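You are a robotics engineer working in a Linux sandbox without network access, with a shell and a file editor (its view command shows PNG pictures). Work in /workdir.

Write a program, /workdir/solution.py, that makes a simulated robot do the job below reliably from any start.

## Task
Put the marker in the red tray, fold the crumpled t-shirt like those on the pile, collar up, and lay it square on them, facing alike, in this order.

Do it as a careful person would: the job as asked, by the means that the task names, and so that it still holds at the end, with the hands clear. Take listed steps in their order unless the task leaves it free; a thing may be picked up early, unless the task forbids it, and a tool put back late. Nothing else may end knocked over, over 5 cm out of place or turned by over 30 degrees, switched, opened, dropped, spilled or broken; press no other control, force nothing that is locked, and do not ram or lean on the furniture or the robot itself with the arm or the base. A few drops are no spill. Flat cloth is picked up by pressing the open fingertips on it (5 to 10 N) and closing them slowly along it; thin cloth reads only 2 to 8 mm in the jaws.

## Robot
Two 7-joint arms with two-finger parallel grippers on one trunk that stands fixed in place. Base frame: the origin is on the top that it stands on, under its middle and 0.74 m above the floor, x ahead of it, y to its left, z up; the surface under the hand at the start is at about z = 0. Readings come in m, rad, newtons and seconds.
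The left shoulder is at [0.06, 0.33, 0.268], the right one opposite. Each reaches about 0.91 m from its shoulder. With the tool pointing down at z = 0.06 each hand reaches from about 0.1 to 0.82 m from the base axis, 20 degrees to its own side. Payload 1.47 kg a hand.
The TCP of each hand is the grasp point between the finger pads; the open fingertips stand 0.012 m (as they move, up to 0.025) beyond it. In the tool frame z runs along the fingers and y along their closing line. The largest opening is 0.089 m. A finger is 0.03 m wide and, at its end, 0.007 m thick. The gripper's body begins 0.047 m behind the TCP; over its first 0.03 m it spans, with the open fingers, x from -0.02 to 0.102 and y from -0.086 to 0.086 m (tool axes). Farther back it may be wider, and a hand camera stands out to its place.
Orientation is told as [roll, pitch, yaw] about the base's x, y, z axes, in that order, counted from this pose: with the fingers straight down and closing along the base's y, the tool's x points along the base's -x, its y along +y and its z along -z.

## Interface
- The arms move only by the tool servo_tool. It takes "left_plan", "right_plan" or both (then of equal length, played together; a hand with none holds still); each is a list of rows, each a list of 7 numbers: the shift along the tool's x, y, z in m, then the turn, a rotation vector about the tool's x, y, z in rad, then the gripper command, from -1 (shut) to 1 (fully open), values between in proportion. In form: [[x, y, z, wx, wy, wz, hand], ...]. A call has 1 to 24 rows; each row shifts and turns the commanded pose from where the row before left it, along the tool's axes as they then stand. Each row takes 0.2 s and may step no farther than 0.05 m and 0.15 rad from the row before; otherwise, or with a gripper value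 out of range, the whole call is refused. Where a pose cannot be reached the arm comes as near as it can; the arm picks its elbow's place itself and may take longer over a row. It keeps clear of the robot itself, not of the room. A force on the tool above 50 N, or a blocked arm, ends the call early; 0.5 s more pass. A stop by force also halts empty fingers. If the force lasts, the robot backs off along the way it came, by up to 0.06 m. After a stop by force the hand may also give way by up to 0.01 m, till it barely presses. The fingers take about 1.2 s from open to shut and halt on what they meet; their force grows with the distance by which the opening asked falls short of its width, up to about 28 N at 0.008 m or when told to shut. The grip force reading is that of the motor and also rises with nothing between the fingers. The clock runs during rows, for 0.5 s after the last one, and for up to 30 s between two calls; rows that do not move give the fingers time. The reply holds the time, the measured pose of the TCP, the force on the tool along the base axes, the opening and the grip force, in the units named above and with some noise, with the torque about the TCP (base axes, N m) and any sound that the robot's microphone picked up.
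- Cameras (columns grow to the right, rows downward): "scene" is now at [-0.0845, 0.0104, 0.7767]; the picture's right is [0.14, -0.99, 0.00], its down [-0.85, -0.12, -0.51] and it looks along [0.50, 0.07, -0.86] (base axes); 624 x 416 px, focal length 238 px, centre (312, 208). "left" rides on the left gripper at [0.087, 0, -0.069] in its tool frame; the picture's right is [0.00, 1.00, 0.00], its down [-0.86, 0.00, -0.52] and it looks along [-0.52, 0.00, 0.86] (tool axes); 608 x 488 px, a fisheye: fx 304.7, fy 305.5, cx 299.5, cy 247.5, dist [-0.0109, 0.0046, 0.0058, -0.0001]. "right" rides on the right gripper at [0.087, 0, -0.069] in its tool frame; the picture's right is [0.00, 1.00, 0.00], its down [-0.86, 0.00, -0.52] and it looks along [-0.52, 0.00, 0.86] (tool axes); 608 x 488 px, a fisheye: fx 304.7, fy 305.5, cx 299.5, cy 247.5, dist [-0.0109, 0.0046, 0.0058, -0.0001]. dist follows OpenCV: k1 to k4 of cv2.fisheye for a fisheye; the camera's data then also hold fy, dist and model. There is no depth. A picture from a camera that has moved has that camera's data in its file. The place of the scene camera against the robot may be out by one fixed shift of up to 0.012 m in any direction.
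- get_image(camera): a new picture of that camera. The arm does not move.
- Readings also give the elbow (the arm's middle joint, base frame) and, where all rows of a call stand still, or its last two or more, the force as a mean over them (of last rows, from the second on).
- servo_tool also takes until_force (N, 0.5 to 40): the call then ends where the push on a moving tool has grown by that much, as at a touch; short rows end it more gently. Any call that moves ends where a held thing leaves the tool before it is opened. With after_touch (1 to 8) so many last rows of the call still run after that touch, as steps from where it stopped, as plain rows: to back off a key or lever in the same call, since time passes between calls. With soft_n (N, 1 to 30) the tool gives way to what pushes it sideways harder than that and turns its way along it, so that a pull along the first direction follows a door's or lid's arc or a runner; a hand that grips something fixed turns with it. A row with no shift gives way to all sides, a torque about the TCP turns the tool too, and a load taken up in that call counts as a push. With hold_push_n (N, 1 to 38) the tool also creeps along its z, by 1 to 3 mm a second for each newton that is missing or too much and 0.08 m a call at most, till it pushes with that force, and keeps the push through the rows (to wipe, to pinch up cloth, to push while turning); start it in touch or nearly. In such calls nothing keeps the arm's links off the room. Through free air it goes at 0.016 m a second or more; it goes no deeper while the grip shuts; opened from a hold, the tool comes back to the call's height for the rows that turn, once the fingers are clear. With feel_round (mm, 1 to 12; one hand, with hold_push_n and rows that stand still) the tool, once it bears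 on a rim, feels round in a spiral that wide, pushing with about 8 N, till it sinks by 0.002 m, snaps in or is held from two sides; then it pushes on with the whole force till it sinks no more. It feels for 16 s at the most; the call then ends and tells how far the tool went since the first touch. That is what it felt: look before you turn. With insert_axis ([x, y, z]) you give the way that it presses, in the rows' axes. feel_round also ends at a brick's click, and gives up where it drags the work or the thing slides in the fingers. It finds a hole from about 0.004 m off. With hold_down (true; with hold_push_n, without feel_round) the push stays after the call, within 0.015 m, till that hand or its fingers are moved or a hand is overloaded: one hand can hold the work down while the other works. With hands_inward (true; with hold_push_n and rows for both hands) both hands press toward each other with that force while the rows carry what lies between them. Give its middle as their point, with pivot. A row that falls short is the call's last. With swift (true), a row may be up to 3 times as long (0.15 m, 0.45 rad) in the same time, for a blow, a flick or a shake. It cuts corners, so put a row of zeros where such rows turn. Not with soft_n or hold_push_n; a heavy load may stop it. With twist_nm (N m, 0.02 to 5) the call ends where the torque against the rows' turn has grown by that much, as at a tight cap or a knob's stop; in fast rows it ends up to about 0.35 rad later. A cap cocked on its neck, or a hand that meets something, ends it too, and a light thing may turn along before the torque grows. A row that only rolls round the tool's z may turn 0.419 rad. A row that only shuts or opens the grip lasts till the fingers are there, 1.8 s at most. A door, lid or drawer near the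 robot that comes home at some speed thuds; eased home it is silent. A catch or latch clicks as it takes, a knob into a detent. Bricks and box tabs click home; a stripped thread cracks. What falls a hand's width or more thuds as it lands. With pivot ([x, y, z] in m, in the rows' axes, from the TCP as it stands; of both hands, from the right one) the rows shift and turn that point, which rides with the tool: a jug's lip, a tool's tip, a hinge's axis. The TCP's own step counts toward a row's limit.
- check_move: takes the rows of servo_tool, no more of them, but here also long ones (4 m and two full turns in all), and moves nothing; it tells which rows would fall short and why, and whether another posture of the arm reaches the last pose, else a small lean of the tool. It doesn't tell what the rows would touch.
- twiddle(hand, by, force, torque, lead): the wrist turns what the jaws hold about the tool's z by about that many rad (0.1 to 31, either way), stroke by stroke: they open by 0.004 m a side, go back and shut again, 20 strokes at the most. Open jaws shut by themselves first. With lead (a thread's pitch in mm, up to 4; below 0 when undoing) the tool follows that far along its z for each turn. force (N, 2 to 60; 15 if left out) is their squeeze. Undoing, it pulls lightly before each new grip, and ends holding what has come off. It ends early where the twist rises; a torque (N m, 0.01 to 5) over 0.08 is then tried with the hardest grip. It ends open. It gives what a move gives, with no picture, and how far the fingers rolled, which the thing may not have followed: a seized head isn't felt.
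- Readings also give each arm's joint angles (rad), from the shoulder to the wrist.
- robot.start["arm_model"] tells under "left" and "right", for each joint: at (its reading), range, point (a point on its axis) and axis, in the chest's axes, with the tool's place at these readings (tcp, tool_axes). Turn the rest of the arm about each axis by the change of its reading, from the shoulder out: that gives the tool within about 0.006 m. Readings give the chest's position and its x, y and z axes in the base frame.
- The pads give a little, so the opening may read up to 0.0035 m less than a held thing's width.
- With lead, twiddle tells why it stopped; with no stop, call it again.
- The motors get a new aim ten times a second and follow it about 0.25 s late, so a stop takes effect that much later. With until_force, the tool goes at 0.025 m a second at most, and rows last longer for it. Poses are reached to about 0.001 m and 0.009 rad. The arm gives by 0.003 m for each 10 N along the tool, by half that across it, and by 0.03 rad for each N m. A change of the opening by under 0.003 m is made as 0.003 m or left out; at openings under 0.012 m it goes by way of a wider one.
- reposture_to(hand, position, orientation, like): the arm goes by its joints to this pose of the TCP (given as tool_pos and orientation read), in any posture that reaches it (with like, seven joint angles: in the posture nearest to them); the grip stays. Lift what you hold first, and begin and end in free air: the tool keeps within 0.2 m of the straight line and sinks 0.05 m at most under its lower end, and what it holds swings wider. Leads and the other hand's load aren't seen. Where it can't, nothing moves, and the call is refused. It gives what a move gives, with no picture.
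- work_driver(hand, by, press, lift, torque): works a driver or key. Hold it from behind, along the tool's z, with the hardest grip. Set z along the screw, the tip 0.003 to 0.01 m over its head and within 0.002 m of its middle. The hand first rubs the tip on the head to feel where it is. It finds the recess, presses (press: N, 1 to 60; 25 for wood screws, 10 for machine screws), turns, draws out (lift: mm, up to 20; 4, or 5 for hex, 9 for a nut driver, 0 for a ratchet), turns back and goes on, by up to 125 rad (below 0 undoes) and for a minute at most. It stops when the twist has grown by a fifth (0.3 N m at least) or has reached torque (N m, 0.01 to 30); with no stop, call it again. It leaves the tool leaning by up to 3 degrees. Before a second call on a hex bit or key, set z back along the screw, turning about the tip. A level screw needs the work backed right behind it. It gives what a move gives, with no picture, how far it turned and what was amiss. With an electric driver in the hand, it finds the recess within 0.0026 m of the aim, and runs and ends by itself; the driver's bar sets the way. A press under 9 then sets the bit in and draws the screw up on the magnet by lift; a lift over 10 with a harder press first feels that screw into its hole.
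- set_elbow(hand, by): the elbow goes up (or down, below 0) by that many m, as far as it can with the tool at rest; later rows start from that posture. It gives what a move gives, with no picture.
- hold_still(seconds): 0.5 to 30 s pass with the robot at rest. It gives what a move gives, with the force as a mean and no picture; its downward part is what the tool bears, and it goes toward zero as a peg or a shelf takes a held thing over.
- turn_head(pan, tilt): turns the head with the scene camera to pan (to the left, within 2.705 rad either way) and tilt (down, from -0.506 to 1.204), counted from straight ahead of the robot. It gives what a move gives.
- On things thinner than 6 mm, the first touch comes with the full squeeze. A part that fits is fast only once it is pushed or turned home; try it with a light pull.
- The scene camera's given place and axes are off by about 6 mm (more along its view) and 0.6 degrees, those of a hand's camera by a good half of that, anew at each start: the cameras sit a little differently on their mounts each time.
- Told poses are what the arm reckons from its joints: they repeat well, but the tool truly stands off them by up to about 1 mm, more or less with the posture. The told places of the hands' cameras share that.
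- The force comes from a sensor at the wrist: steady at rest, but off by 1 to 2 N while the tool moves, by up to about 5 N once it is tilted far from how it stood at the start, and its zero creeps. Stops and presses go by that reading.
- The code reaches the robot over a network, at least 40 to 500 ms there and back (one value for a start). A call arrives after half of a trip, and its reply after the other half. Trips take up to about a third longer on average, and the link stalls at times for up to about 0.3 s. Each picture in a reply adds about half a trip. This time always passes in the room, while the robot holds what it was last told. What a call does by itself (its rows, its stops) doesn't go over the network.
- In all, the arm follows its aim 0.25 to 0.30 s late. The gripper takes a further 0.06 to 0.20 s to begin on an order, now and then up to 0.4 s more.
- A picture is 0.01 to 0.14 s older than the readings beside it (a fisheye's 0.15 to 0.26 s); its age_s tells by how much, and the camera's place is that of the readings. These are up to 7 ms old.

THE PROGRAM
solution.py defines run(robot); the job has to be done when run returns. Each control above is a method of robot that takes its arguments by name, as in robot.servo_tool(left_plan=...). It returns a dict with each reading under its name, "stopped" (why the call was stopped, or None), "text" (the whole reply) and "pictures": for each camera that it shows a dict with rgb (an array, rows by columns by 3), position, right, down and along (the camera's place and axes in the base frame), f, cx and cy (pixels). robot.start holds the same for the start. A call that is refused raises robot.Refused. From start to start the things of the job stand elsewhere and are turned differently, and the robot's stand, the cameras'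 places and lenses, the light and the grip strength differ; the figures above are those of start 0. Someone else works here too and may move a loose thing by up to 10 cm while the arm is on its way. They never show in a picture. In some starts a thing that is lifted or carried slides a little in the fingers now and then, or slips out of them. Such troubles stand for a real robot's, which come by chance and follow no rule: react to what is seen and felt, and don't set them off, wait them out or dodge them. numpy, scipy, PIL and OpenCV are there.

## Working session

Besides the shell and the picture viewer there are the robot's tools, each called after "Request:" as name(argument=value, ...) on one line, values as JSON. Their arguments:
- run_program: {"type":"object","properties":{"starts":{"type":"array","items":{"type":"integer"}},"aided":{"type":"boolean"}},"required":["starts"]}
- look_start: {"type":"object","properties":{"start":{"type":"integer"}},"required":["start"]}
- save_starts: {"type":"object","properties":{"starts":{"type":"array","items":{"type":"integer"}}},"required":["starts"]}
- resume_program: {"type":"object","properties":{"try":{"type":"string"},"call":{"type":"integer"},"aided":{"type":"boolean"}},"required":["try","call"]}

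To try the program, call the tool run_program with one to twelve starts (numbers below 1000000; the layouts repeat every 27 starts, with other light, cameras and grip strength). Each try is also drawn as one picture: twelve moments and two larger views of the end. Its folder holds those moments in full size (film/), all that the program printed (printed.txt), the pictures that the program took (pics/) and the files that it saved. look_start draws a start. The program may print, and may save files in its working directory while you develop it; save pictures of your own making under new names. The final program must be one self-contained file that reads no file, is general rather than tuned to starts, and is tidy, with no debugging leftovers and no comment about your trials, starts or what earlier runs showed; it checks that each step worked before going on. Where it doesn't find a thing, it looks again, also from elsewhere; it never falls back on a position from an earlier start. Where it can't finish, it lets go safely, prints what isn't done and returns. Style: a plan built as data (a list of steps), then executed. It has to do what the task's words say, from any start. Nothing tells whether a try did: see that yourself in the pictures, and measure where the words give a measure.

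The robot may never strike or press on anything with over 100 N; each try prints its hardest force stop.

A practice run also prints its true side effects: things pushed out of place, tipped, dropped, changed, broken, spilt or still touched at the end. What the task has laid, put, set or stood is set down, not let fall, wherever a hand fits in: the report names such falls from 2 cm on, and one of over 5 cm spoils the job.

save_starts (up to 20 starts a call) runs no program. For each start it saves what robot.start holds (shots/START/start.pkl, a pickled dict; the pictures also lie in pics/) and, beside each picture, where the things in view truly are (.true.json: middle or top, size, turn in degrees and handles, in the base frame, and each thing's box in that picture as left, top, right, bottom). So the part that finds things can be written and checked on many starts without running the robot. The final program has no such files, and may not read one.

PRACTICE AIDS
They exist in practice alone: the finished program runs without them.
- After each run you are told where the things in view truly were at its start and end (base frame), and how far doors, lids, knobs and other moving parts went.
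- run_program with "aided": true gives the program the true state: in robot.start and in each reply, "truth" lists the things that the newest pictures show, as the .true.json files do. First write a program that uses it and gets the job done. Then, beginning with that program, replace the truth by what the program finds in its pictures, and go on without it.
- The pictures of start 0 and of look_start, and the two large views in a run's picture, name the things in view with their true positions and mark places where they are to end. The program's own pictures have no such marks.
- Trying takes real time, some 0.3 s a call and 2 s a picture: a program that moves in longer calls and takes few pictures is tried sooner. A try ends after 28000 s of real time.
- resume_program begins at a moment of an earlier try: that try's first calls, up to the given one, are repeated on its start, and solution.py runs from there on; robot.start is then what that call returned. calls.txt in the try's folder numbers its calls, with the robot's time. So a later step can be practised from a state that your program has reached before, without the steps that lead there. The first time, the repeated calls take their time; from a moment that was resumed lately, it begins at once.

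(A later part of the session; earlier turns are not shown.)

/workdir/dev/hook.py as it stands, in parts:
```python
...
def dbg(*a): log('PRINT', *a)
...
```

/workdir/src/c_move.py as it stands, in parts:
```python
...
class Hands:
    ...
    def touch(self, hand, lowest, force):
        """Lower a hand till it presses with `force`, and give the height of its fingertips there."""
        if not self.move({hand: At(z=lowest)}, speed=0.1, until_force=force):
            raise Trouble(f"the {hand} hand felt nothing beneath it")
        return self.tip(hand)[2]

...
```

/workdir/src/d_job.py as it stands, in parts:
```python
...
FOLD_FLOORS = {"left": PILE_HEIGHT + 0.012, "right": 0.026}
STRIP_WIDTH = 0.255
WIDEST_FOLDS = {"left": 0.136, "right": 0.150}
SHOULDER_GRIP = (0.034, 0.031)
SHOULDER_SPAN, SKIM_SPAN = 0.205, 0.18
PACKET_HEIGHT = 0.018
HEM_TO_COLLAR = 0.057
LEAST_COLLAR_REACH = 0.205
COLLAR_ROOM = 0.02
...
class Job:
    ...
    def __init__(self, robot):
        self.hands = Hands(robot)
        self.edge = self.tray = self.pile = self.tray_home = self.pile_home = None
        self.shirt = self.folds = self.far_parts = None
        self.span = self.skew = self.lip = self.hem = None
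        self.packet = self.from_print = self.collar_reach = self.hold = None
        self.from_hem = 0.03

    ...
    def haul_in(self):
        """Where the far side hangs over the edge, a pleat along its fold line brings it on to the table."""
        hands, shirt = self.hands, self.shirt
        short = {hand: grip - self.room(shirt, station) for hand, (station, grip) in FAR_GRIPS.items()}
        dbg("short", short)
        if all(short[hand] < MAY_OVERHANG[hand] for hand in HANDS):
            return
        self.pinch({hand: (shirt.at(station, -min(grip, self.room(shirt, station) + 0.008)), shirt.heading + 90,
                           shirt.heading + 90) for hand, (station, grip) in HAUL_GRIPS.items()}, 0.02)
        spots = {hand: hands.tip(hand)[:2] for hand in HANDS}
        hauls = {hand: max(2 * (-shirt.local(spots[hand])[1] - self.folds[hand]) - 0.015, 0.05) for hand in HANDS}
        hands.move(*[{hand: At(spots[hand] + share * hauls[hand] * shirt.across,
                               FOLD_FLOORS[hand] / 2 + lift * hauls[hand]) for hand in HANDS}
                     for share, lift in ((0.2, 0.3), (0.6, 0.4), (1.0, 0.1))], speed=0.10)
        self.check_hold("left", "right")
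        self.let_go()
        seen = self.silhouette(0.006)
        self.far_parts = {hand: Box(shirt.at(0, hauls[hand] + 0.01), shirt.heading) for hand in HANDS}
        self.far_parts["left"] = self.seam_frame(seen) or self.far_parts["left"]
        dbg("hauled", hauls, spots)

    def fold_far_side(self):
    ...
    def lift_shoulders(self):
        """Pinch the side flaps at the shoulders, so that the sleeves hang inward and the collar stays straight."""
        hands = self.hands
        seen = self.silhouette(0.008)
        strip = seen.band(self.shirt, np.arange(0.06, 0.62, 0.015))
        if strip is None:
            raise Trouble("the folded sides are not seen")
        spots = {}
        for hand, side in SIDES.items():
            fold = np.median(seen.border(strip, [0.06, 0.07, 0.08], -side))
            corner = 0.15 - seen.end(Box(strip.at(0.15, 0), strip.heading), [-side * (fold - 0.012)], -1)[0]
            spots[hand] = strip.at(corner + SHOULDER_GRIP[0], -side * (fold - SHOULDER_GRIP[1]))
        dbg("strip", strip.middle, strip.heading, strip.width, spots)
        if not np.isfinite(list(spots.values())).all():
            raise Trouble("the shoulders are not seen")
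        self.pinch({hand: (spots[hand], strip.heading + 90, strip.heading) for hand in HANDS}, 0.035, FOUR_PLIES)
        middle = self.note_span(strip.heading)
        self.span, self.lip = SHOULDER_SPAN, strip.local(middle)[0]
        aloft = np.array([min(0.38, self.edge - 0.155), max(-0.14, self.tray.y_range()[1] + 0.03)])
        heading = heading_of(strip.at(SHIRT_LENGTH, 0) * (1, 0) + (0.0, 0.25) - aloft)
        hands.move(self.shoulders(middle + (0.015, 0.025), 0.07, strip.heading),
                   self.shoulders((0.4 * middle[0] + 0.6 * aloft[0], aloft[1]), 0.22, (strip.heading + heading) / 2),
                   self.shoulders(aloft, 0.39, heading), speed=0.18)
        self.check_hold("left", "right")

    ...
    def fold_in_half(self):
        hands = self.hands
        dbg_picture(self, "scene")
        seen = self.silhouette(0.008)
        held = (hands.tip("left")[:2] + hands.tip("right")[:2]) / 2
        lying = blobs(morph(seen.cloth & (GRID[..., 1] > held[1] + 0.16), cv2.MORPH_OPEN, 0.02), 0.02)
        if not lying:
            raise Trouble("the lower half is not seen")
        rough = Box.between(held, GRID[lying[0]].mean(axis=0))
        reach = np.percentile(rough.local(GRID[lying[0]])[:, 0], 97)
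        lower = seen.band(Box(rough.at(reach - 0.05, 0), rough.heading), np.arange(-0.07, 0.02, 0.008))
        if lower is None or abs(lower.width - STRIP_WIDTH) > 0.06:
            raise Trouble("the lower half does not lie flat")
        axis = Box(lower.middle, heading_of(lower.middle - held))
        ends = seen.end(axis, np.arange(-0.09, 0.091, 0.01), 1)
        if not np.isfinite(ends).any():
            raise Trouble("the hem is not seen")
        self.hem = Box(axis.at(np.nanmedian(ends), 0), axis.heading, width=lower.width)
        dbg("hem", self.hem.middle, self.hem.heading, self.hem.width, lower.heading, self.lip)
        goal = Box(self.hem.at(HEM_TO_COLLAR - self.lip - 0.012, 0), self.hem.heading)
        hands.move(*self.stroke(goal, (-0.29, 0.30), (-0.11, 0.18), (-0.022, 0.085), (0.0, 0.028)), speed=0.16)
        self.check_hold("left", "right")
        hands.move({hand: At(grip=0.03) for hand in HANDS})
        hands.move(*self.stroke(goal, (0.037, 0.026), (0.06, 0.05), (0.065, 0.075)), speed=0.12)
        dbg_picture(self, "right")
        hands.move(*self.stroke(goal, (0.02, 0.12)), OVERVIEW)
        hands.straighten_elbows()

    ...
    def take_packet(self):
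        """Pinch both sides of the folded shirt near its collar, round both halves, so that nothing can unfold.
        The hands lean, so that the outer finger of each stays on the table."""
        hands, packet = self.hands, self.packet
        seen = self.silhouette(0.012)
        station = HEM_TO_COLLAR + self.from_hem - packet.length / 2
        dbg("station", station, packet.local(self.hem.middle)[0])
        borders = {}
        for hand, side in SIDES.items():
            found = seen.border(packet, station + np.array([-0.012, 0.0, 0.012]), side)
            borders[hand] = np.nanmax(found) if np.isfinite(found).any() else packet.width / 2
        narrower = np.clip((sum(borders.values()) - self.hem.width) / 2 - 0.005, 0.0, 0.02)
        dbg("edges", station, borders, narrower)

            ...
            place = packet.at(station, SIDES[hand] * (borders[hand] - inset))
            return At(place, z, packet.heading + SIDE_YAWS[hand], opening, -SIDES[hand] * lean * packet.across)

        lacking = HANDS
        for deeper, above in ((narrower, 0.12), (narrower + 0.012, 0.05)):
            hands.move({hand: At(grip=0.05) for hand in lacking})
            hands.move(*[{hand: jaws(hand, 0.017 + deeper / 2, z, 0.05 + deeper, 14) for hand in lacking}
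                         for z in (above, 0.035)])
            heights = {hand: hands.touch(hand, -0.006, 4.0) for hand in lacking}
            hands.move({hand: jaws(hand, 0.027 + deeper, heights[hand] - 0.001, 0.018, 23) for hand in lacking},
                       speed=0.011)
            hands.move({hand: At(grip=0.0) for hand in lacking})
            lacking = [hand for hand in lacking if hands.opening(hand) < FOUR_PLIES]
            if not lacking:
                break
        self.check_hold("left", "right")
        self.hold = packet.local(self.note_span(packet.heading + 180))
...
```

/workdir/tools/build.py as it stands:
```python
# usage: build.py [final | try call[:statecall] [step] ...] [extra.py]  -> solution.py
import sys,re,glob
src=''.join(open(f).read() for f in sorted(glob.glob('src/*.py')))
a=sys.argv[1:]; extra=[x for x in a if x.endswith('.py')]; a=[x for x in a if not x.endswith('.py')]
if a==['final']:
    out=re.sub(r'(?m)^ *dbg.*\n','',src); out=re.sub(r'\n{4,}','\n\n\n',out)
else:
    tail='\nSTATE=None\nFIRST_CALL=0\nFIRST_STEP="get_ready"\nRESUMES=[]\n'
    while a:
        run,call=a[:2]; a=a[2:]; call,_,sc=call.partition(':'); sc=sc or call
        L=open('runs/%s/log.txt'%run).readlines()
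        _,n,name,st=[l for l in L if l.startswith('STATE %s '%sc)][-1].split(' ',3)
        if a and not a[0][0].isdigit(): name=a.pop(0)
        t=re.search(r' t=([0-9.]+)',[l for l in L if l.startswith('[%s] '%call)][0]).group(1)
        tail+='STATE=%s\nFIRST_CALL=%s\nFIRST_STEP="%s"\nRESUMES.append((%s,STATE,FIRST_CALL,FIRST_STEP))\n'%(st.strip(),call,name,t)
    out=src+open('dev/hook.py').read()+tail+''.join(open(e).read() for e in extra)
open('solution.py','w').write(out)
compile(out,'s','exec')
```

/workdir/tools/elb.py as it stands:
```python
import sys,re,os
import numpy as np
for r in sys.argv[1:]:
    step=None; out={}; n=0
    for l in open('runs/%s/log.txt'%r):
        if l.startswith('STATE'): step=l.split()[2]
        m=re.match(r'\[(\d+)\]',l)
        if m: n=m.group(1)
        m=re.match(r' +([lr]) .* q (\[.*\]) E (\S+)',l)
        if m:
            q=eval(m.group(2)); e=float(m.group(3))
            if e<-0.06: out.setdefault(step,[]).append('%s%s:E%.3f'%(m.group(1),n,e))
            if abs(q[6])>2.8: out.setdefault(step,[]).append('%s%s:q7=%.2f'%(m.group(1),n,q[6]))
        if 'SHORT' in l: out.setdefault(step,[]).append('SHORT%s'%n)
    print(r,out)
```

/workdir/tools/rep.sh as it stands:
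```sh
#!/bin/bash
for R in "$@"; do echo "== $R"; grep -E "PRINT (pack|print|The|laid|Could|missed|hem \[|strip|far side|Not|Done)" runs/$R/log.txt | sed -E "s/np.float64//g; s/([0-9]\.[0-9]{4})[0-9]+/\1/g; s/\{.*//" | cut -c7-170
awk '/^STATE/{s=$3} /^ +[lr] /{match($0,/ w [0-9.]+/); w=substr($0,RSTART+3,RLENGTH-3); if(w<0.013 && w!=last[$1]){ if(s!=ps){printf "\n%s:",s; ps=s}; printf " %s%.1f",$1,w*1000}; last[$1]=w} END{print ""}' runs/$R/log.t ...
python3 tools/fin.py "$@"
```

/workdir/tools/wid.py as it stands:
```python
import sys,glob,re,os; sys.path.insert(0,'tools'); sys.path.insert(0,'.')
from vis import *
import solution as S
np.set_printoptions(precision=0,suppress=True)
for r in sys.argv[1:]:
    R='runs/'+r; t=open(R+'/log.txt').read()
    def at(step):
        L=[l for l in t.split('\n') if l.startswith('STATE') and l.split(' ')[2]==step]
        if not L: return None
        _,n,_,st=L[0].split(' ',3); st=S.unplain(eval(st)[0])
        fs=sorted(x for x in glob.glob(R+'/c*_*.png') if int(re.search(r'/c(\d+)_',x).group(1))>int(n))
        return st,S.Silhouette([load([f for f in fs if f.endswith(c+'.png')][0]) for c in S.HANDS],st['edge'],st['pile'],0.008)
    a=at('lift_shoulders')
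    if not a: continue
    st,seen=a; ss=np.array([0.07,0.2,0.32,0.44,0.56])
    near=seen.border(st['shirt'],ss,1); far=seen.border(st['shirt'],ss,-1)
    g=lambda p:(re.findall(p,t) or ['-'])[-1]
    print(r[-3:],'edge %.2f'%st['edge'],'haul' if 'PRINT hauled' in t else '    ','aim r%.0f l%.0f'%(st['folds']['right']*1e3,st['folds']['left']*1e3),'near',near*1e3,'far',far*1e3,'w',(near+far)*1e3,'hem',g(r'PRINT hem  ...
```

View /workdir/runs/047_start303/film.png

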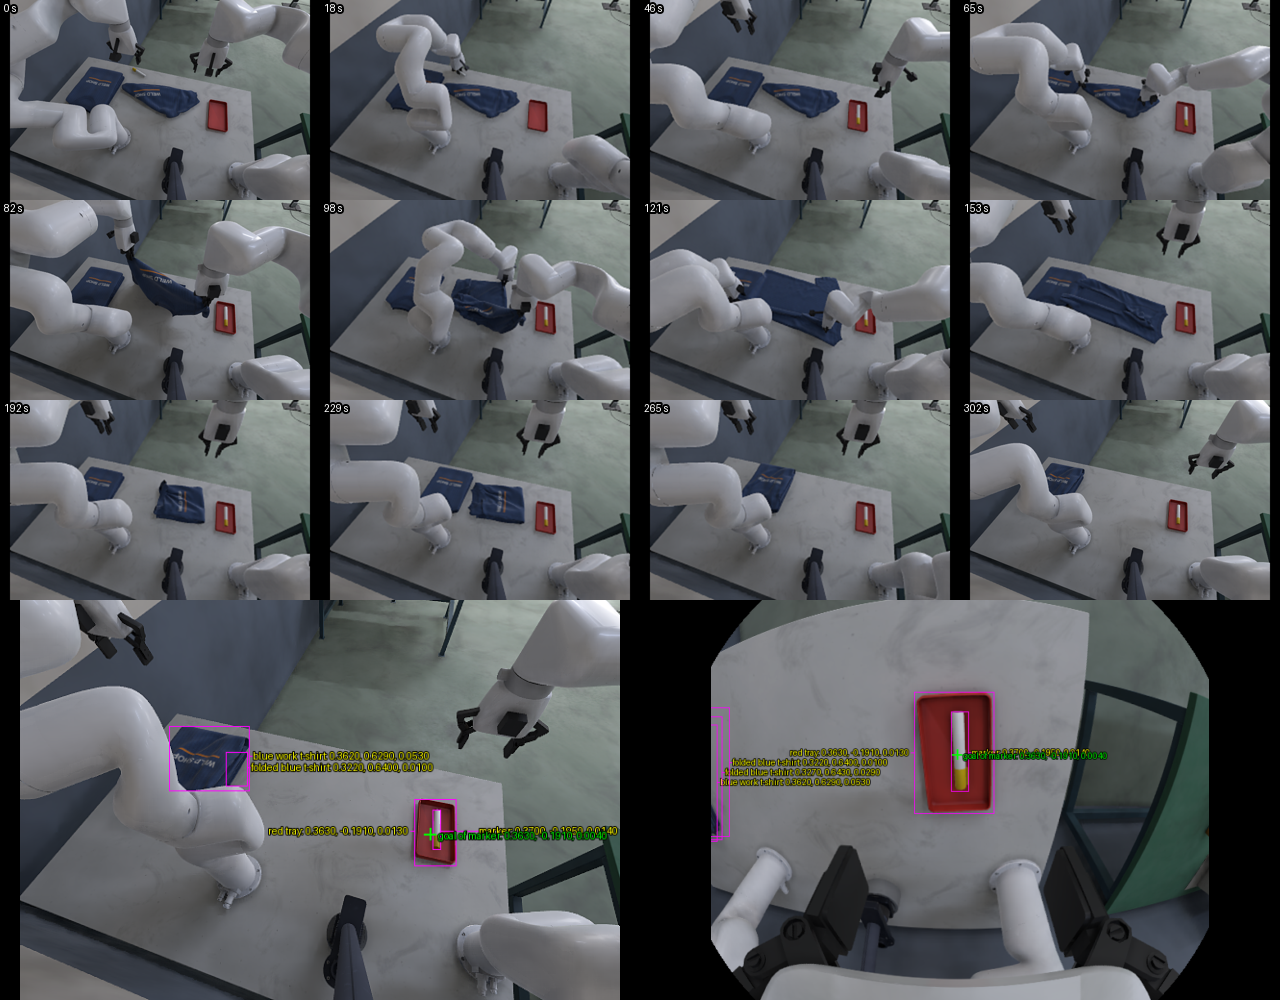

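```bash
cd /workdir; python3 - <<'EOF'
p='src/d_job.py'; s=open(p).read()
def rep(a,b):
    global s
    assert s.count(a)==1,(a,s.count(a)); s=s.replace(a,b)
rep('STRIP_WIDTH = 0.255\nWIDEST_FOLDS = {"left": 0.136, "right": 0.150}\n','STRIP_WIDTH = 0.259\nWIDEST_FOLDS = {"left": 0.138, "right": 0.150}\nPLEAT_ALLOWANCE = 0.015\n')
rep('''        dbg("hauled", hauls, spots)
''','''        self.folds = {hand: fold + PLEAT_ALLOWANCE for hand, fold in self.folds.items()}
        dbg("hauled", hauls, spots)
''')
rep('self.edge - 0.155','self.edge - 0.16')
rep('HEM_TO_COLLAR = 0.057\n','BOTH_HALVES, HEM_TO_COLLAR = 0.65, 0.064\n')
rep('HEM_TO_COLLAR - self.lip - 0.012','HEM_TO_COLLAR - self.lip - 0.022')
rep('station = HEM_TO_COLLAR + self.from_hem - packet.length / 2','station = max(HEM_TO_COLLAR, 2 * packet.length - BOTH_HALVES) + self.from_hem - packet.length / 2')
rep('self.from_hem = 0.03','self.from_hem = 0.027')
rep('heights = {hand: hands.touch(hand, -0.006, 4.0) for hand in lacking}','heights = {hand: max(hands.touch(hand, -0.006, 4.0), 0.004) for hand in lacking}')
open(p,'w').write(s)
EOF
python3 tools/build.py
```

```text
(no output)
```

Request:
run_program(starts=[307,305])

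```text
start 307: the program ran to its end; ended at 321 s after 157 calls; force stops 0; side effects: none; picture: runs/048_start307/film.png
truly, at the start (base frame, m): marker middle [0.41, 0.455, 0.01], turned 79.0 degrees; red tray top [0.311, -0.235, 0.004], turned 85.0 degrees; blue work t-shirt middle [0.252, 0.154, 0.02], its own corners (two of the hem, then the upper outer ends) [[0.328, -0.099, 0.01], [0.267, 0.095, 0.001], [0.233, 0.195, 0.02], [0.262, -0.111, 0.006]], the middle of its top edge [0.224, 0.108, 0.002], 25% lying open; folded blue t-shirt middle [0.177, 0.589, 0.029], turned 91.0 degrees; folded blue t-shirt middle [0.171, 0.583, 0.01], turned 89.0 degrees; red tray middle [0.311, -0.235, 0.013], turned 85.0 degrees
truly, at the end (base frame, m): marker middle [0.312, -0.24, 0.014], turned 174.0 degrees; red tray top [0.31, -0.238, 0.004], turned 84.0 degrees; blue work t-shirt middle [0.196, 0.586, 0.053], its own corners (two of the hem, then the upper outer ends) [[0.063, 0.531, 0.05], [0.069, 0.691, 0.053], [0.138, 0.592, 0.044], [0.213, 0.58, 0.05]], the middle of its top edge [0.017, 0.582, 0.041], 28% lying open; red tray middle [0.31, -0.238, 0.013], turned 84.0 degrees; folded blue t-shirt middle [0.173, 0.587, 0.029], turned 93.0 degrees
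Done: the marker is in the tray, and the shirt lies folded on the pile.

start 305: the program ran to its end; ended at 260 s after 132 calls; force stops 0; side effects: none; picture: runs/048_start305/film.png
truly, at the start (base frame, m): marker middle [0.554, 0.329, 0.01], turned 90.0 degrees; red tray top [0.474, -0.277, 0.004], turned 89.0 degrees; blue work t-shirt middle [0.402, 0.104, 0.02], its own corners (two of the hem, then the upper outer ends) [[0.478, -0.149, 0.01], [0.417, 0.045, 0.001], [0.383, 0.145, 0.02], [0.412, -0.161, 0.006]], the middle of its top edge [0.374, 0.058, 0.002], 25% lying open; red tray middle [0.474, -0.277, 0.013], turned 89.0 degrees
truly, at the end (base frame, m): marker middle [0.469, -0.283, 0.014], turned 178.0 degrees; red tray top [0.474, -0.277, 0.004], turned 89.0 degrees; blue work t-shirt middle [0.361, 0.544, 0.054], its own corners (two of the hem, then the upper outer ends) [[0.23, 0.477, 0.047], [0.231, 0.589, 0.056], [0.341, 0.553, 0.056], [0.357, 0.533, 0.064]], the middle of its top edge [0.181, 0.547, 0.041], 27% lying open; red tray middle [0.474, -0.277, 0.013], turned 89.0 degrees; folded blue t-shirt middle [0.326, 0.543, 0.029], turned 92.0 degrees; folded blue t-shirt middle [0.32, 0.539, 0.01], turned 90.0 degrees
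Done: the marker is in the tray, and the shirt lies folded on the pile.
```

```bash
cd /workdir; tools/rep.sh 048_start307 048_start305; grep -c "blocked" runs/048*/log.txt; python3 tools/wid.py 048_start307 048_start305
```

```text
== 048_start307
far side [ 0.2646 -0.1628] 88.1970 1.0 [0.1345 0.1231]
strip [ 0.2695 -0.1629] 86.3456 0.2735 
hem [0.3199 0.1973] 88.8310 0.2583 99.1808 0.0683
packet [0.3261 0.0729] -82.7549 0.3554 0.2728
print [0.3239 0.0081] -86.3225 0.1702 [-0.0644  0.0064] reach [0.2389 0.2444]
laid [0.001  0.0025] 2.5821 stack [0.0064 0.0002] 8.3530e-05 0.0073
Done: the marker is in the tray, and the shirt lies folded on the pile.
;take_heap: l8.4 r4.8;shake_out: l7.6 r4.4;take_hem: l4.0;spread: r4.8 l3.6 r4.4;haul_in: l4.8 r4.0 l4.4;fold_far_side: l5.6 r4.4 r4.0;lift_shoulders: l4.4 r4.4 l4.0 r3.6;fold_in_half: l4.4;take_packet: l12.0 r7.2;lift_packet: l10.4 r6.0;lay_packet: l10.0 r5.6;
048_start307 {'fetch_pile': ['l110:q7=-2.92', 'l111:q7=-2.99']}
== 048_start305
far side [ 0.2533 -0.1626] 81.3141 1.0 [0.134  0.1388]
strip [ 0.2613 -0.1638] 81.0489 0.2532 
missed 
hem [0.3765 0.1758] 90.6340 0.2885 99.4444 0.0693
packet [0.3899 0.0386] -79.8372 0.3030 0.2746
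print [ 0.371  -0.0037] -84.1549 0.1262 [-0.0401  0.0231] reach [0.1818 0.1978]
packet [0.3845 0.0625] -79.0853 0.3490 0.2723
print [0.3887 0.0054] -80.9513 0.1671 [-0.057   0.0049] reach [0.226  0.2367]
laid [0.0098 0.0091] 0.3895 stack [0.0125 0.008 ] 0.0069 -0.0080
Done: the marker is in the tray, and the shirt lies folded on the pile.
;take_heap: l8.8 r4.0;shake_out: l8.0;take_hem: l6.4;spread: l5.6 l5.2 r3.6 l3.6;fold_far_side: l2.0 r4.4 r4.0;lift_shoulders: l6.4 r4.8 l5.6 l4.8 r4.4;fold_in_half: l5.2;take_packet: l7.6 r7.6;lift_packet: l7.2 r6.8;lay_packet: r6.4;
048_start305 {'shake_out': ['r34:E-0.067', 'r36:E-0.068'], 'fetch_pile': ['l100:q7=-2.88']}
runs/048_start305/log.txt:0
runs/048_start307/log.txt:0
307 edge 0.47 haul aim r140 l151 near [128. 122. 122. 116. 106.] far [141. 147. 149. 153. 151.] w [269. 269. 271. 269. 257.] hem 0.258 packet 0.272
305 edge 0.63      aim r125 l120 near [119. 122. 125. 121.  nan] far [137. 140. 142. 149. 147.] w [256. 262. 267. 270.  nan] hem 0.288 packet 0.272
```

View /workdir/v/m1.png

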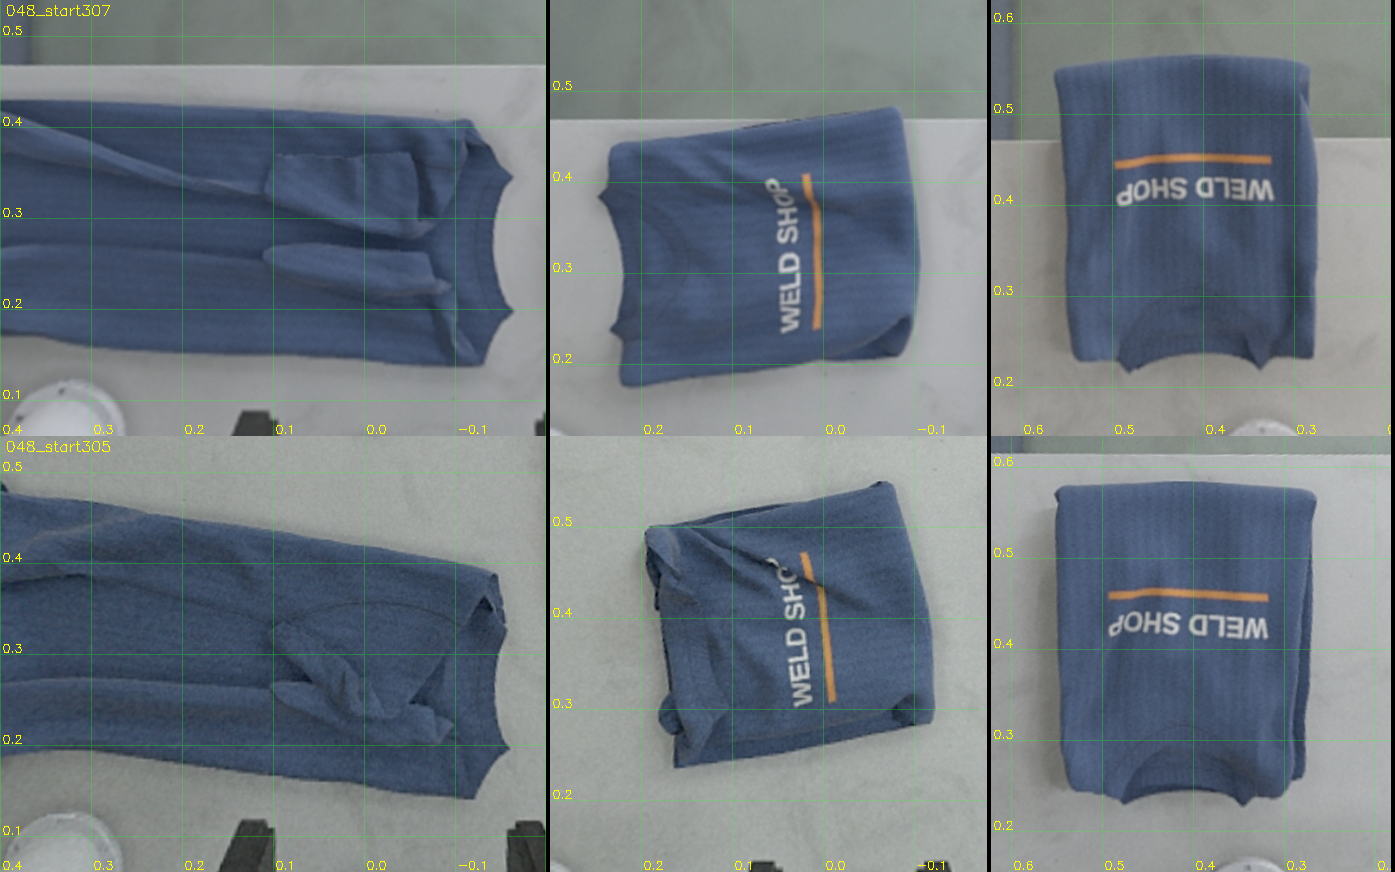

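```bash
cd /workdir; cat tools/build.py; python3 tools/build.py final; wc solution.py; awk 'length>120' solution.py | wc -l; python3 -m pyflakes solution.py 2>&1 | head; sed -n 1,330p solution.py
```

```text
# usage: build.py [final | try call[:statecall] [step] ...] [extra.py]  -> solution.py
import sys,re,glob
src=''.join(open(f).read() for f in sorted(glob.glob('src/*.py')))
a=sys.argv[1:]; extra=[x for x in a if x.endswith('.py')]; a=[x for x in a if not x.endswith('.py')]
if a==['final']:
    out=re.sub(r'(?m)^ *dbg.*\n','',src); out=re.sub(r'\n{4,}','\n\n\n',out)
else:
    tail='\nSTATE=None\nFIRST_CALL=0\nFIRST_STEP="get_ready"\nRESUMES=[]\n'
    while a:
        run,call=a[:2]; a=a[2:]; call,_,sc=call.partition(':'); sc=sc or call
        L=open('runs/%s/log.txt'%run).readlines()
        _,n,name,st=[l for l in L if l.startswith('STATE %s '%sc)][-1].split(' ',3)
        if a and not a[0][0].isdigit(): name=a.pop(0)
        t=re.search(r' t=([0-9.]+)',[l for l in L if l.startswith('[%s] '%call)][0]).group(1)
        tail+='STATE=%s\nFIRST_CALL=%s\nFIRST_STEP="%s"\nRESUMES.append((%s,STATE,FIRST_CALL,FIRST_STEP))\n'%(st.strip(),call,name,t)
    out=src+open('dev/hook.py').read()+tail+''.join(open(e).read() for e in extra)
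open('solution.py','w').write(out)
compile(out,'s','exec')
 1322  7583 66905 solution.py
1
python3.13: No module named pyflakes
"""Put the marker in the tray, fold the t-shirt and lay it on the pile.

Everything is in the robot's base frame; lengths are in metres, headings in degrees.
"""
import math
from collections import namedtuple

import cv2
import numpy as np
from scipy import ndimage, optimize
from scipy.spatial.transform import Rotation


class Trouble(Exception):
    """A step did not do what it should."""


def unit(heading):
    return np.array([math.cos(math.radians(heading)), math.sin(math.radians(heading))])


def heading_of(v):
    return math.degrees(math.atan2(v[1], v[0]))


def nearest_turn(angle, to, period=360.0):
    """The angle, give or take whole periods, that is nearest to `to`."""
    return to + (angle - to + period / 2) % period - period / 2


# ---------------------------------------------------------------- seeing

CELL = 0.002
GRID_X = np.arange(-0.10, 0.76, CELL)
GRID_Y = np.arange(-0.50, 0.92, CELL)
GRID = np.stack(np.meshgrid(GRID_X, GRID_Y, indexing="ij"), axis=-1)
MAST = (GRID[..., 0] < 0.07) & (np.abs(GRID[..., 1]) < 0.25)


def project(picture, points):
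    """Pixel (column, row) of points in the base frame."""
    d = points - picture["position"]
    x, y, z = d @ picture["right"], d @ picture["down"], d @ picture["along"]
    if picture.get("model") == "fisheye":
        r = np.hypot(x, y) + 1e-9
        t = np.arctan2(r, z)
        scale = t * np.polyval([*picture["dist"][::-1], 1.0], t * t) / r
    else:
        scale = 1.0 / np.maximum(z, 1e-6)
    return (picture["cx"] + picture["f"] * scale * x,
            picture["cy"] + picture.get("fy", picture["f"]) * scale * y)


def disc(radius):
    n = 2 * int(round(radius / CELL)) + 1
    return cv2.getStructuringElement(cv2.MORPH_ELLIPSE, (n, n))


def morph(mask, operation, radius):
    return cv2.morphologyEx(mask.astype(np.uint8), operation, disc(radius)) > 0


def blobs(mask, least_area):
    """Connected parts of a mask, the largest first."""
    count, labels, stats, _ = cv2.connectedComponentsWithStats(mask.astype(np.uint8))
    order = sorted(range(1, count), key=lambda i: -stats[i, cv2.CC_STAT_AREA])
    return [labels == i for i in order if stats[i, cv2.CC_STAT_AREA] * CELL ** 2 >= least_area]


def sample(image, points):
    """Values of a map of the table at (x, y) points."""
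    cells = (np.asarray(points) - GRID[0, 0]) / CELL
    return ndimage.map_coordinates(image, np.moveaxis(cells, -1, 0), output=float, order=1, mode="nearest")


def outline(mask):
    """The outer boundary of a mask's largest part, as (x, y) points."""
    found = cv2.findContours(mask.astype(np.uint8), cv2.RETR_EXTERNAL, cv2.CHAIN_APPROX_NONE)[0]
    return max(found, key=cv2.contourArea)[:, 0, ::-1] * CELL + GRID[0, 0]


def long_axis(points):
    """Middle, heading, length and width of an elongated patch of points."""
    middle = points.mean(axis=0)
    spread, axes = np.linalg.eigh(np.cov((points - middle).T))
    return middle, heading_of(axes[:, 1]), *np.sqrt(12 * spread[::-1])


class Box:
    """A rectangle on the table; its length lies along `heading`."""

    def __init__(self, middle, heading, length=0.0, width=0.0):
        self.middle, self.heading = np.array(middle, float), heading
        self.length, self.width = length, width
        self.along, self.across = unit(heading), unit(heading + 90)

    @classmethod
    def between(cls, start, toward):
        """A frame at one place that heads toward another."""
        return cls(start, heading_of(np.subtract(toward, start)))

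    @classmethod
    def around(cls, points, near=0.0):
        """The smallest box round the points, with its length within 45 degrees of `near`."""
        angle = cv2.minAreaRect((points * 1000).astype(np.float32))[2]
        frame = cls((0, 0), nearest_turn(angle, near, 90))
        local = frame.local(points)
        low, high = local.min(axis=0), local.max(axis=0)
        return cls(frame.at(*(low + high) / 2), frame.heading, *(high - low))

    def at(self, along, across):
        return self.middle + along * self.along + across * self.across

    def local(self, points):
        return (np.asarray(points) - self.middle) @ np.array([self.along, self.across]).T

    def moved(self, shift):
        return Box(self.middle + shift, self.heading, self.length, self.width)

    def y_range(self):
        half = (abs(self.along[1]) * self.length + abs(self.across[1]) * self.width) / 2
        return self.middle[1] - half, self.middle[1] + half

    def covers(self, points, margin=0.0):
        return np.all(np.abs(self.local(points)) <= np.array([self.length, self.width]) / 2 + margin, axis=-1)


class View:
    """A picture redrawn as a map of the level plane at `height`, with the table's colour taken out."""

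    def __init__(self, picture, height=0.0):
        self.picture, self.height = picture, height
        rgb = np.asarray(picture["rgb"], np.float32)
        column, row = project(picture, np.dstack([GRID, np.full(GRID.shape[:2], height)]))
        self.seen = (column > 1) & (column < rgb.shape[1] - 2) & (row > 1) & (row < rgb.shape[0] - 2)
        if picture.get("model") == "fisheye":
            self.seen &= (np.hypot(column - picture["cx"], row - picture["cy"]) < 325) & (row < 420)
        flat = cv2.remap(rgb, column.astype(np.float32), row.astype(np.float32), cv2.INTER_LINEAR)
        self.rgb = cv2.GaussianBlur(flat, (0, 0), 0.6) / self.white(rgb) + 1e-3
        red, green, blue = np.moveaxis(self.rgb, -1, 0)
        self.grey = self.rgb.mean(axis=-1)
        fingers = (self.grey < 0.3) & (blue < 1.2 * red) & (red < 1.4 * green) & (row > 240)
        self.seen &= ~morph(morph(fingers, cv2.MORPH_OPEN, 0.004), cv2.MORPH_DILATE, 0.006)
        self.blue = self.seen & (blue > 1.33 * red) & (blue > 1.15 * green) & (blue > 0.08)
        self.red = self.seen & (red > 1.7 * green) & (red > 1.7 * blue) & (green < 1.25 * blue) & (red > 0.2)
        warm = self.seen & (red > 1.35 * blue) & (green > 1.15 * blue) & (red > 0.3)
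        self.yellow = warm & (green > 0.74 * red) & (green > 1.6 * blue)
        self.orange = warm & (green < 0.78 * red) & ~self.red

    @staticmethod
    def white(rgb):
        """The colour of the bright, nearly grey things in a picture: the table and the arms."""
        pixels = rgb[::4, ::4].reshape(-1, 3)
        pixels = pixels[(pixels.min(axis=1) > 0.72 * pixels.max(axis=1)) & (pixels.min(axis=1) > 40)]
        if len(pixels) < 100:
            return np.full(3, 180.0, np.float32)
        light = pixels.sum(axis=1)
        return np.median(pixels[light >= np.percentile(light, 60)], axis=0)

    def cloth(self, edge):
        """Where cloth lies this side of the table's far edge, print included."""
        mask = morph(self.blue & (GRID[..., 0] < edge) & ~MAST, cv2.MORPH_OPEN, CELL)
        printed = morph(mask, cv2.MORPH_CLOSE, 0.02) & morph(self.orange, cv2.MORPH_DILATE, 0.07)
        return ndimage.binary_fill_holes(mask | printed)


def find_table_edge(view):
    """The x of the table's far edge: the farthest straight step from a bright top down to the floor."""
    neutral = view.rgb.min(axis=-1)
    step = np.zeros_like(neutral)
    step[3:-3] = neutral[:-6] - neutral[6:]
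    bright = np.roll(neutral, 3, axis=0) > 0.6
    usable = morph(view.seen, cv2.MORPH_ERODE, 0.01) & (np.abs(GRID[..., 1] - 0.2) < 0.5)
    votes = (np.clip(step, 0, 0.3) * (bright & usable)).sum(axis=1) * (GRID_X > 0.3)
    votes = ndimage.uniform_filter1d(votes, 3)
    if votes.max() * CELL < 0.03:
        return None
    peak = np.flatnonzero(votes > 0.6 * votes.max())[-1]
    near = slice(peak - 8, peak + 4)
    return float(np.average(GRID_X[near], weights=votes[near] ** 2))


MARKER_LENGTH, MARKER_RADIUS, MARKER_CAP = 0.13, 0.01, 0.038


def find_marker(picture):
    """The marker as a Box: its yellow cap, and the way in which a barrel leads off from that."""
    view = View(picture, MARKER_RADIUS)
    for cap in blobs(morph(view.yellow, cv2.MORPH_OPEN, CELL), 2.5e-4):
        middle, axis, length, width = long_axis(GRID[cap])
        if not (length < 0.06 and 0.012 < width < 0.035):
            continue
        light = np.minimum(view.rgb[..., 2], 1.3)
        best = None
        for heading in np.concatenate([axis + np.arange(-30, 31), axis + np.arange(150, 211)]):
            frame = Box(middle, heading)
            along, across = np.meshgrid(np.arange(0.026, 0.104, 0.003), np.arange(-0.015, 0.0151, 0.0015))
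            strip = sample(light, frame.at(along[..., None], across[..., None]))
            slope = np.median(np.diff(strip, axis=0), axis=1)
            barrel = np.percentile(strip[7:14], 20)
            score = np.abs(slope).sum() * min(barrel, 0.7) ** 2
            if best is None or score > best[0]:
                best = score, frame
        frame = best[1]
        return Box(frame.at((MARKER_LENGTH - MARKER_CAP) / 2, 0), frame.heading, MARKER_LENGTH, 2 * MARKER_RADIUS)
    return None


def cloth_round(picture, marker):
    """Whether there is cloth where the fingers would stand beside the marker."""
    view = View(picture)
    return view.blue[Box(marker.middle, marker.heading, 0.04, 0.07).covers(GRID)].mean() > 0.05


TRAY_RIM = 0.025


def find_tray(picture):
    view = View(picture, 0.8 * TRAY_RIM)
    for part in blobs(morph(view.red, cv2.MORPH_CLOSE, 0.006), 0.008):
        if (morph(part, cv2.MORPH_DILATE, 0.004) & ~view.seen).any():
            continue
        points = cv2.convexHull(GRID[part].astype(np.float32))[:, 0]
        return Box.around(points, long_axis(GRID[part])[1])
    return None


def find_prints(view):
    """Each chest print as a Box at its orange bar, heading from the collar toward the hem."""
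    prints = []
    letters = view.seen & (view.rgb.min(axis=-1) > 0.45) & ~view.orange
    letters &= morph(view.blue, cv2.MORPH_CLOSE, 0.014)
    for bar in blobs(morph(view.orange & morph(view.blue, cv2.MORPH_CLOSE, 0.02), cv2.MORPH_CLOSE, 0.004), 4e-4):
        middle, axis, length, width = long_axis(GRID[bar])
        if length < 0.07 or width > 0.03:
            continue
        sides = [Box(middle + 0.03 * unit(axis + turn), axis + turn, 0.04, length) for turn in (90, -90)]
        collar_side = max(sides, key=lambda side: (letters & side.covers(GRID)).sum())
        prints.append(Box(middle, nearest_turn(collar_side.heading + 180, 0), width, length))
    return prints


PILE_HEIGHT = 0.04


def find_pile(picture, edge, height=PILE_HEIGHT, apart_from=None):
    """The pile as a Box heading from its collar toward its fold."""
    view = View(picture, height - 0.008)
    cloth = view.cloth(edge)
    if apart_from is not None:
        cloth &= ~apart_from.covers(GRID, 0.002)
    for core in blobs(morph(cloth, cv2.MORPH_OPEN, 0.05), 0.07):
        marks = [mark for mark in find_prints(View(picture, height)) if sample(core, [mark.middle])[0] > 0.5]
        if not marks:
            continue
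        rough = Box.around(GRID[core], marks[0].heading)
        if core.sum() * CELL ** 2 < 0.85 * rough.length * rough.width:
            continue
        local = rough.local(GRID[cloth & rough.covers(GRID, 0.035)])
        ends = np.percentile(local[np.abs(local[:, 1]) < rough.width / 2 - 0.02, 0], [0.1, 99.7])
        middle = rough.at(ends.mean(), 0)
        pile = Box(middle, rough.heading, ends[1] - ends[0], rough.width)
        if not (pile.covers(GRID, 0.005) & ~view.seen).any():
            return pile
    return None


def find_heap(picture, edge, pile):
    """The crumpled shirt: its mask and the print on it."""
    view = View(picture, 0.012)
    parts = blobs(view.cloth(edge) & ~pile.covers(GRID, 0.02), 0.02)
    marks = [mark for mark in find_prints(view) if parts and sample(parts[0], [mark.middle])[0] > 0.5]
    return (parts[0], marks[0]) if marks else None


def sleeve_grip(heap, mark, from_tip):
    """On the heap, the sleeve leads off sideways from the print. Gives a spot just inside its upper edge,
    the heading from there toward the hem, and the heading from the print toward the sleeve."""
    border = outline(heap)
    sideways = mark.local(border)[:, 1]
    out = mark.across * np.sign(sideways.max() + sideways.min())
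    tip = border[np.argmax(border @ (out - 0.5 * mark.along))]
    ring = border[np.abs(np.linalg.norm(border - tip, axis=1) - from_tip) < CELL]
    on_edge = ring[np.argmin(ring @ mark.along)]
    heading = heading_of(tip - on_edge)
    inward = max((1, -1), key=lambda turn: unit(heading + 90 * turn) @ mark.along)
    return on_edge + 0.022 * unit(heading + 90 * inward), heading + 68 * inward, heading_of(out)


def corner_grip(cloth, toward, inset=0.028):
    """A spot just inside the corner of a mask that lies farthest along `toward`, and the way it points."""
    points = GRID[cloth]
    reach = points @ toward
    tip = points[reach > reach.max() - 0.006].mean(axis=0)
    heading = heading_of(tip - points[np.linalg.norm(points - tip, axis=1) < 0.06].mean(axis=0))
    return tip - inset * unit(heading), heading


# Half of a flat t-shirt's outline, from the neck to the hem: (down from the collar, out from the middle).
CUT = np.array([(0.022, 0.0), (0.016, 0.045), (0.0, 0.077), (0.012, 0.090), (0.048, 0.215), (0.138, 0.383),
                (0.282, 0.320), (0.265, 0.252), (0.675, 0.242)])
SHIRT_LENGTH, HALF_HEM = CUT[-1]
FAR_HALF = CUT * [1, -1]
NECKLINE = np.vstack([CUT[3:0:-1], FAR_HALF[:5]])


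def along_polyline(corners, spacing=0.008):
    return np.concatenate([np.linspace(a, b, max(2, int(np.linalg.norm(b - a) / spacing)), endpoint=False)
                           for a, b in zip(corners, corners[1:])])


class Silhouette:
    """The cloth seen in several pictures, and those parts of its border that lie against the bare table."""

    def __init__(self, pictures, edge, pile, height=0.004):
        views = [View(picture, height) for picture in pictures]
        nearness = [view.seen / np.linalg.norm(GRID - view.picture["position"][:2], axis=-1).clip(0.01)
                    for view in views]
        best = np.argmax(nearness, axis=0)
        self.cloth = np.choose(best, [view.cloth(edge) for view in views])
        self.known = np.any([view.seen for view in views], axis=0) & (GRID[..., 0] < edge - 0.004) & ~MAST
        if pile is not None:
            self.known &= ~pile.covers(GRID, 0.025)
        self.cloth &= self.known
        bare = self.known & ~self.cloth
        self.depth = CELL * (ndimage.distance_transform_edt(~bare) - ndimage.distance_transform_edt(~self.cloth))

    def fit(self, model, guess, reach=0.1, turn=12):
        """Where an outline given in a Box's own axes lies near that Box, and the share of it that matches."""
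        def placed(pose):
```

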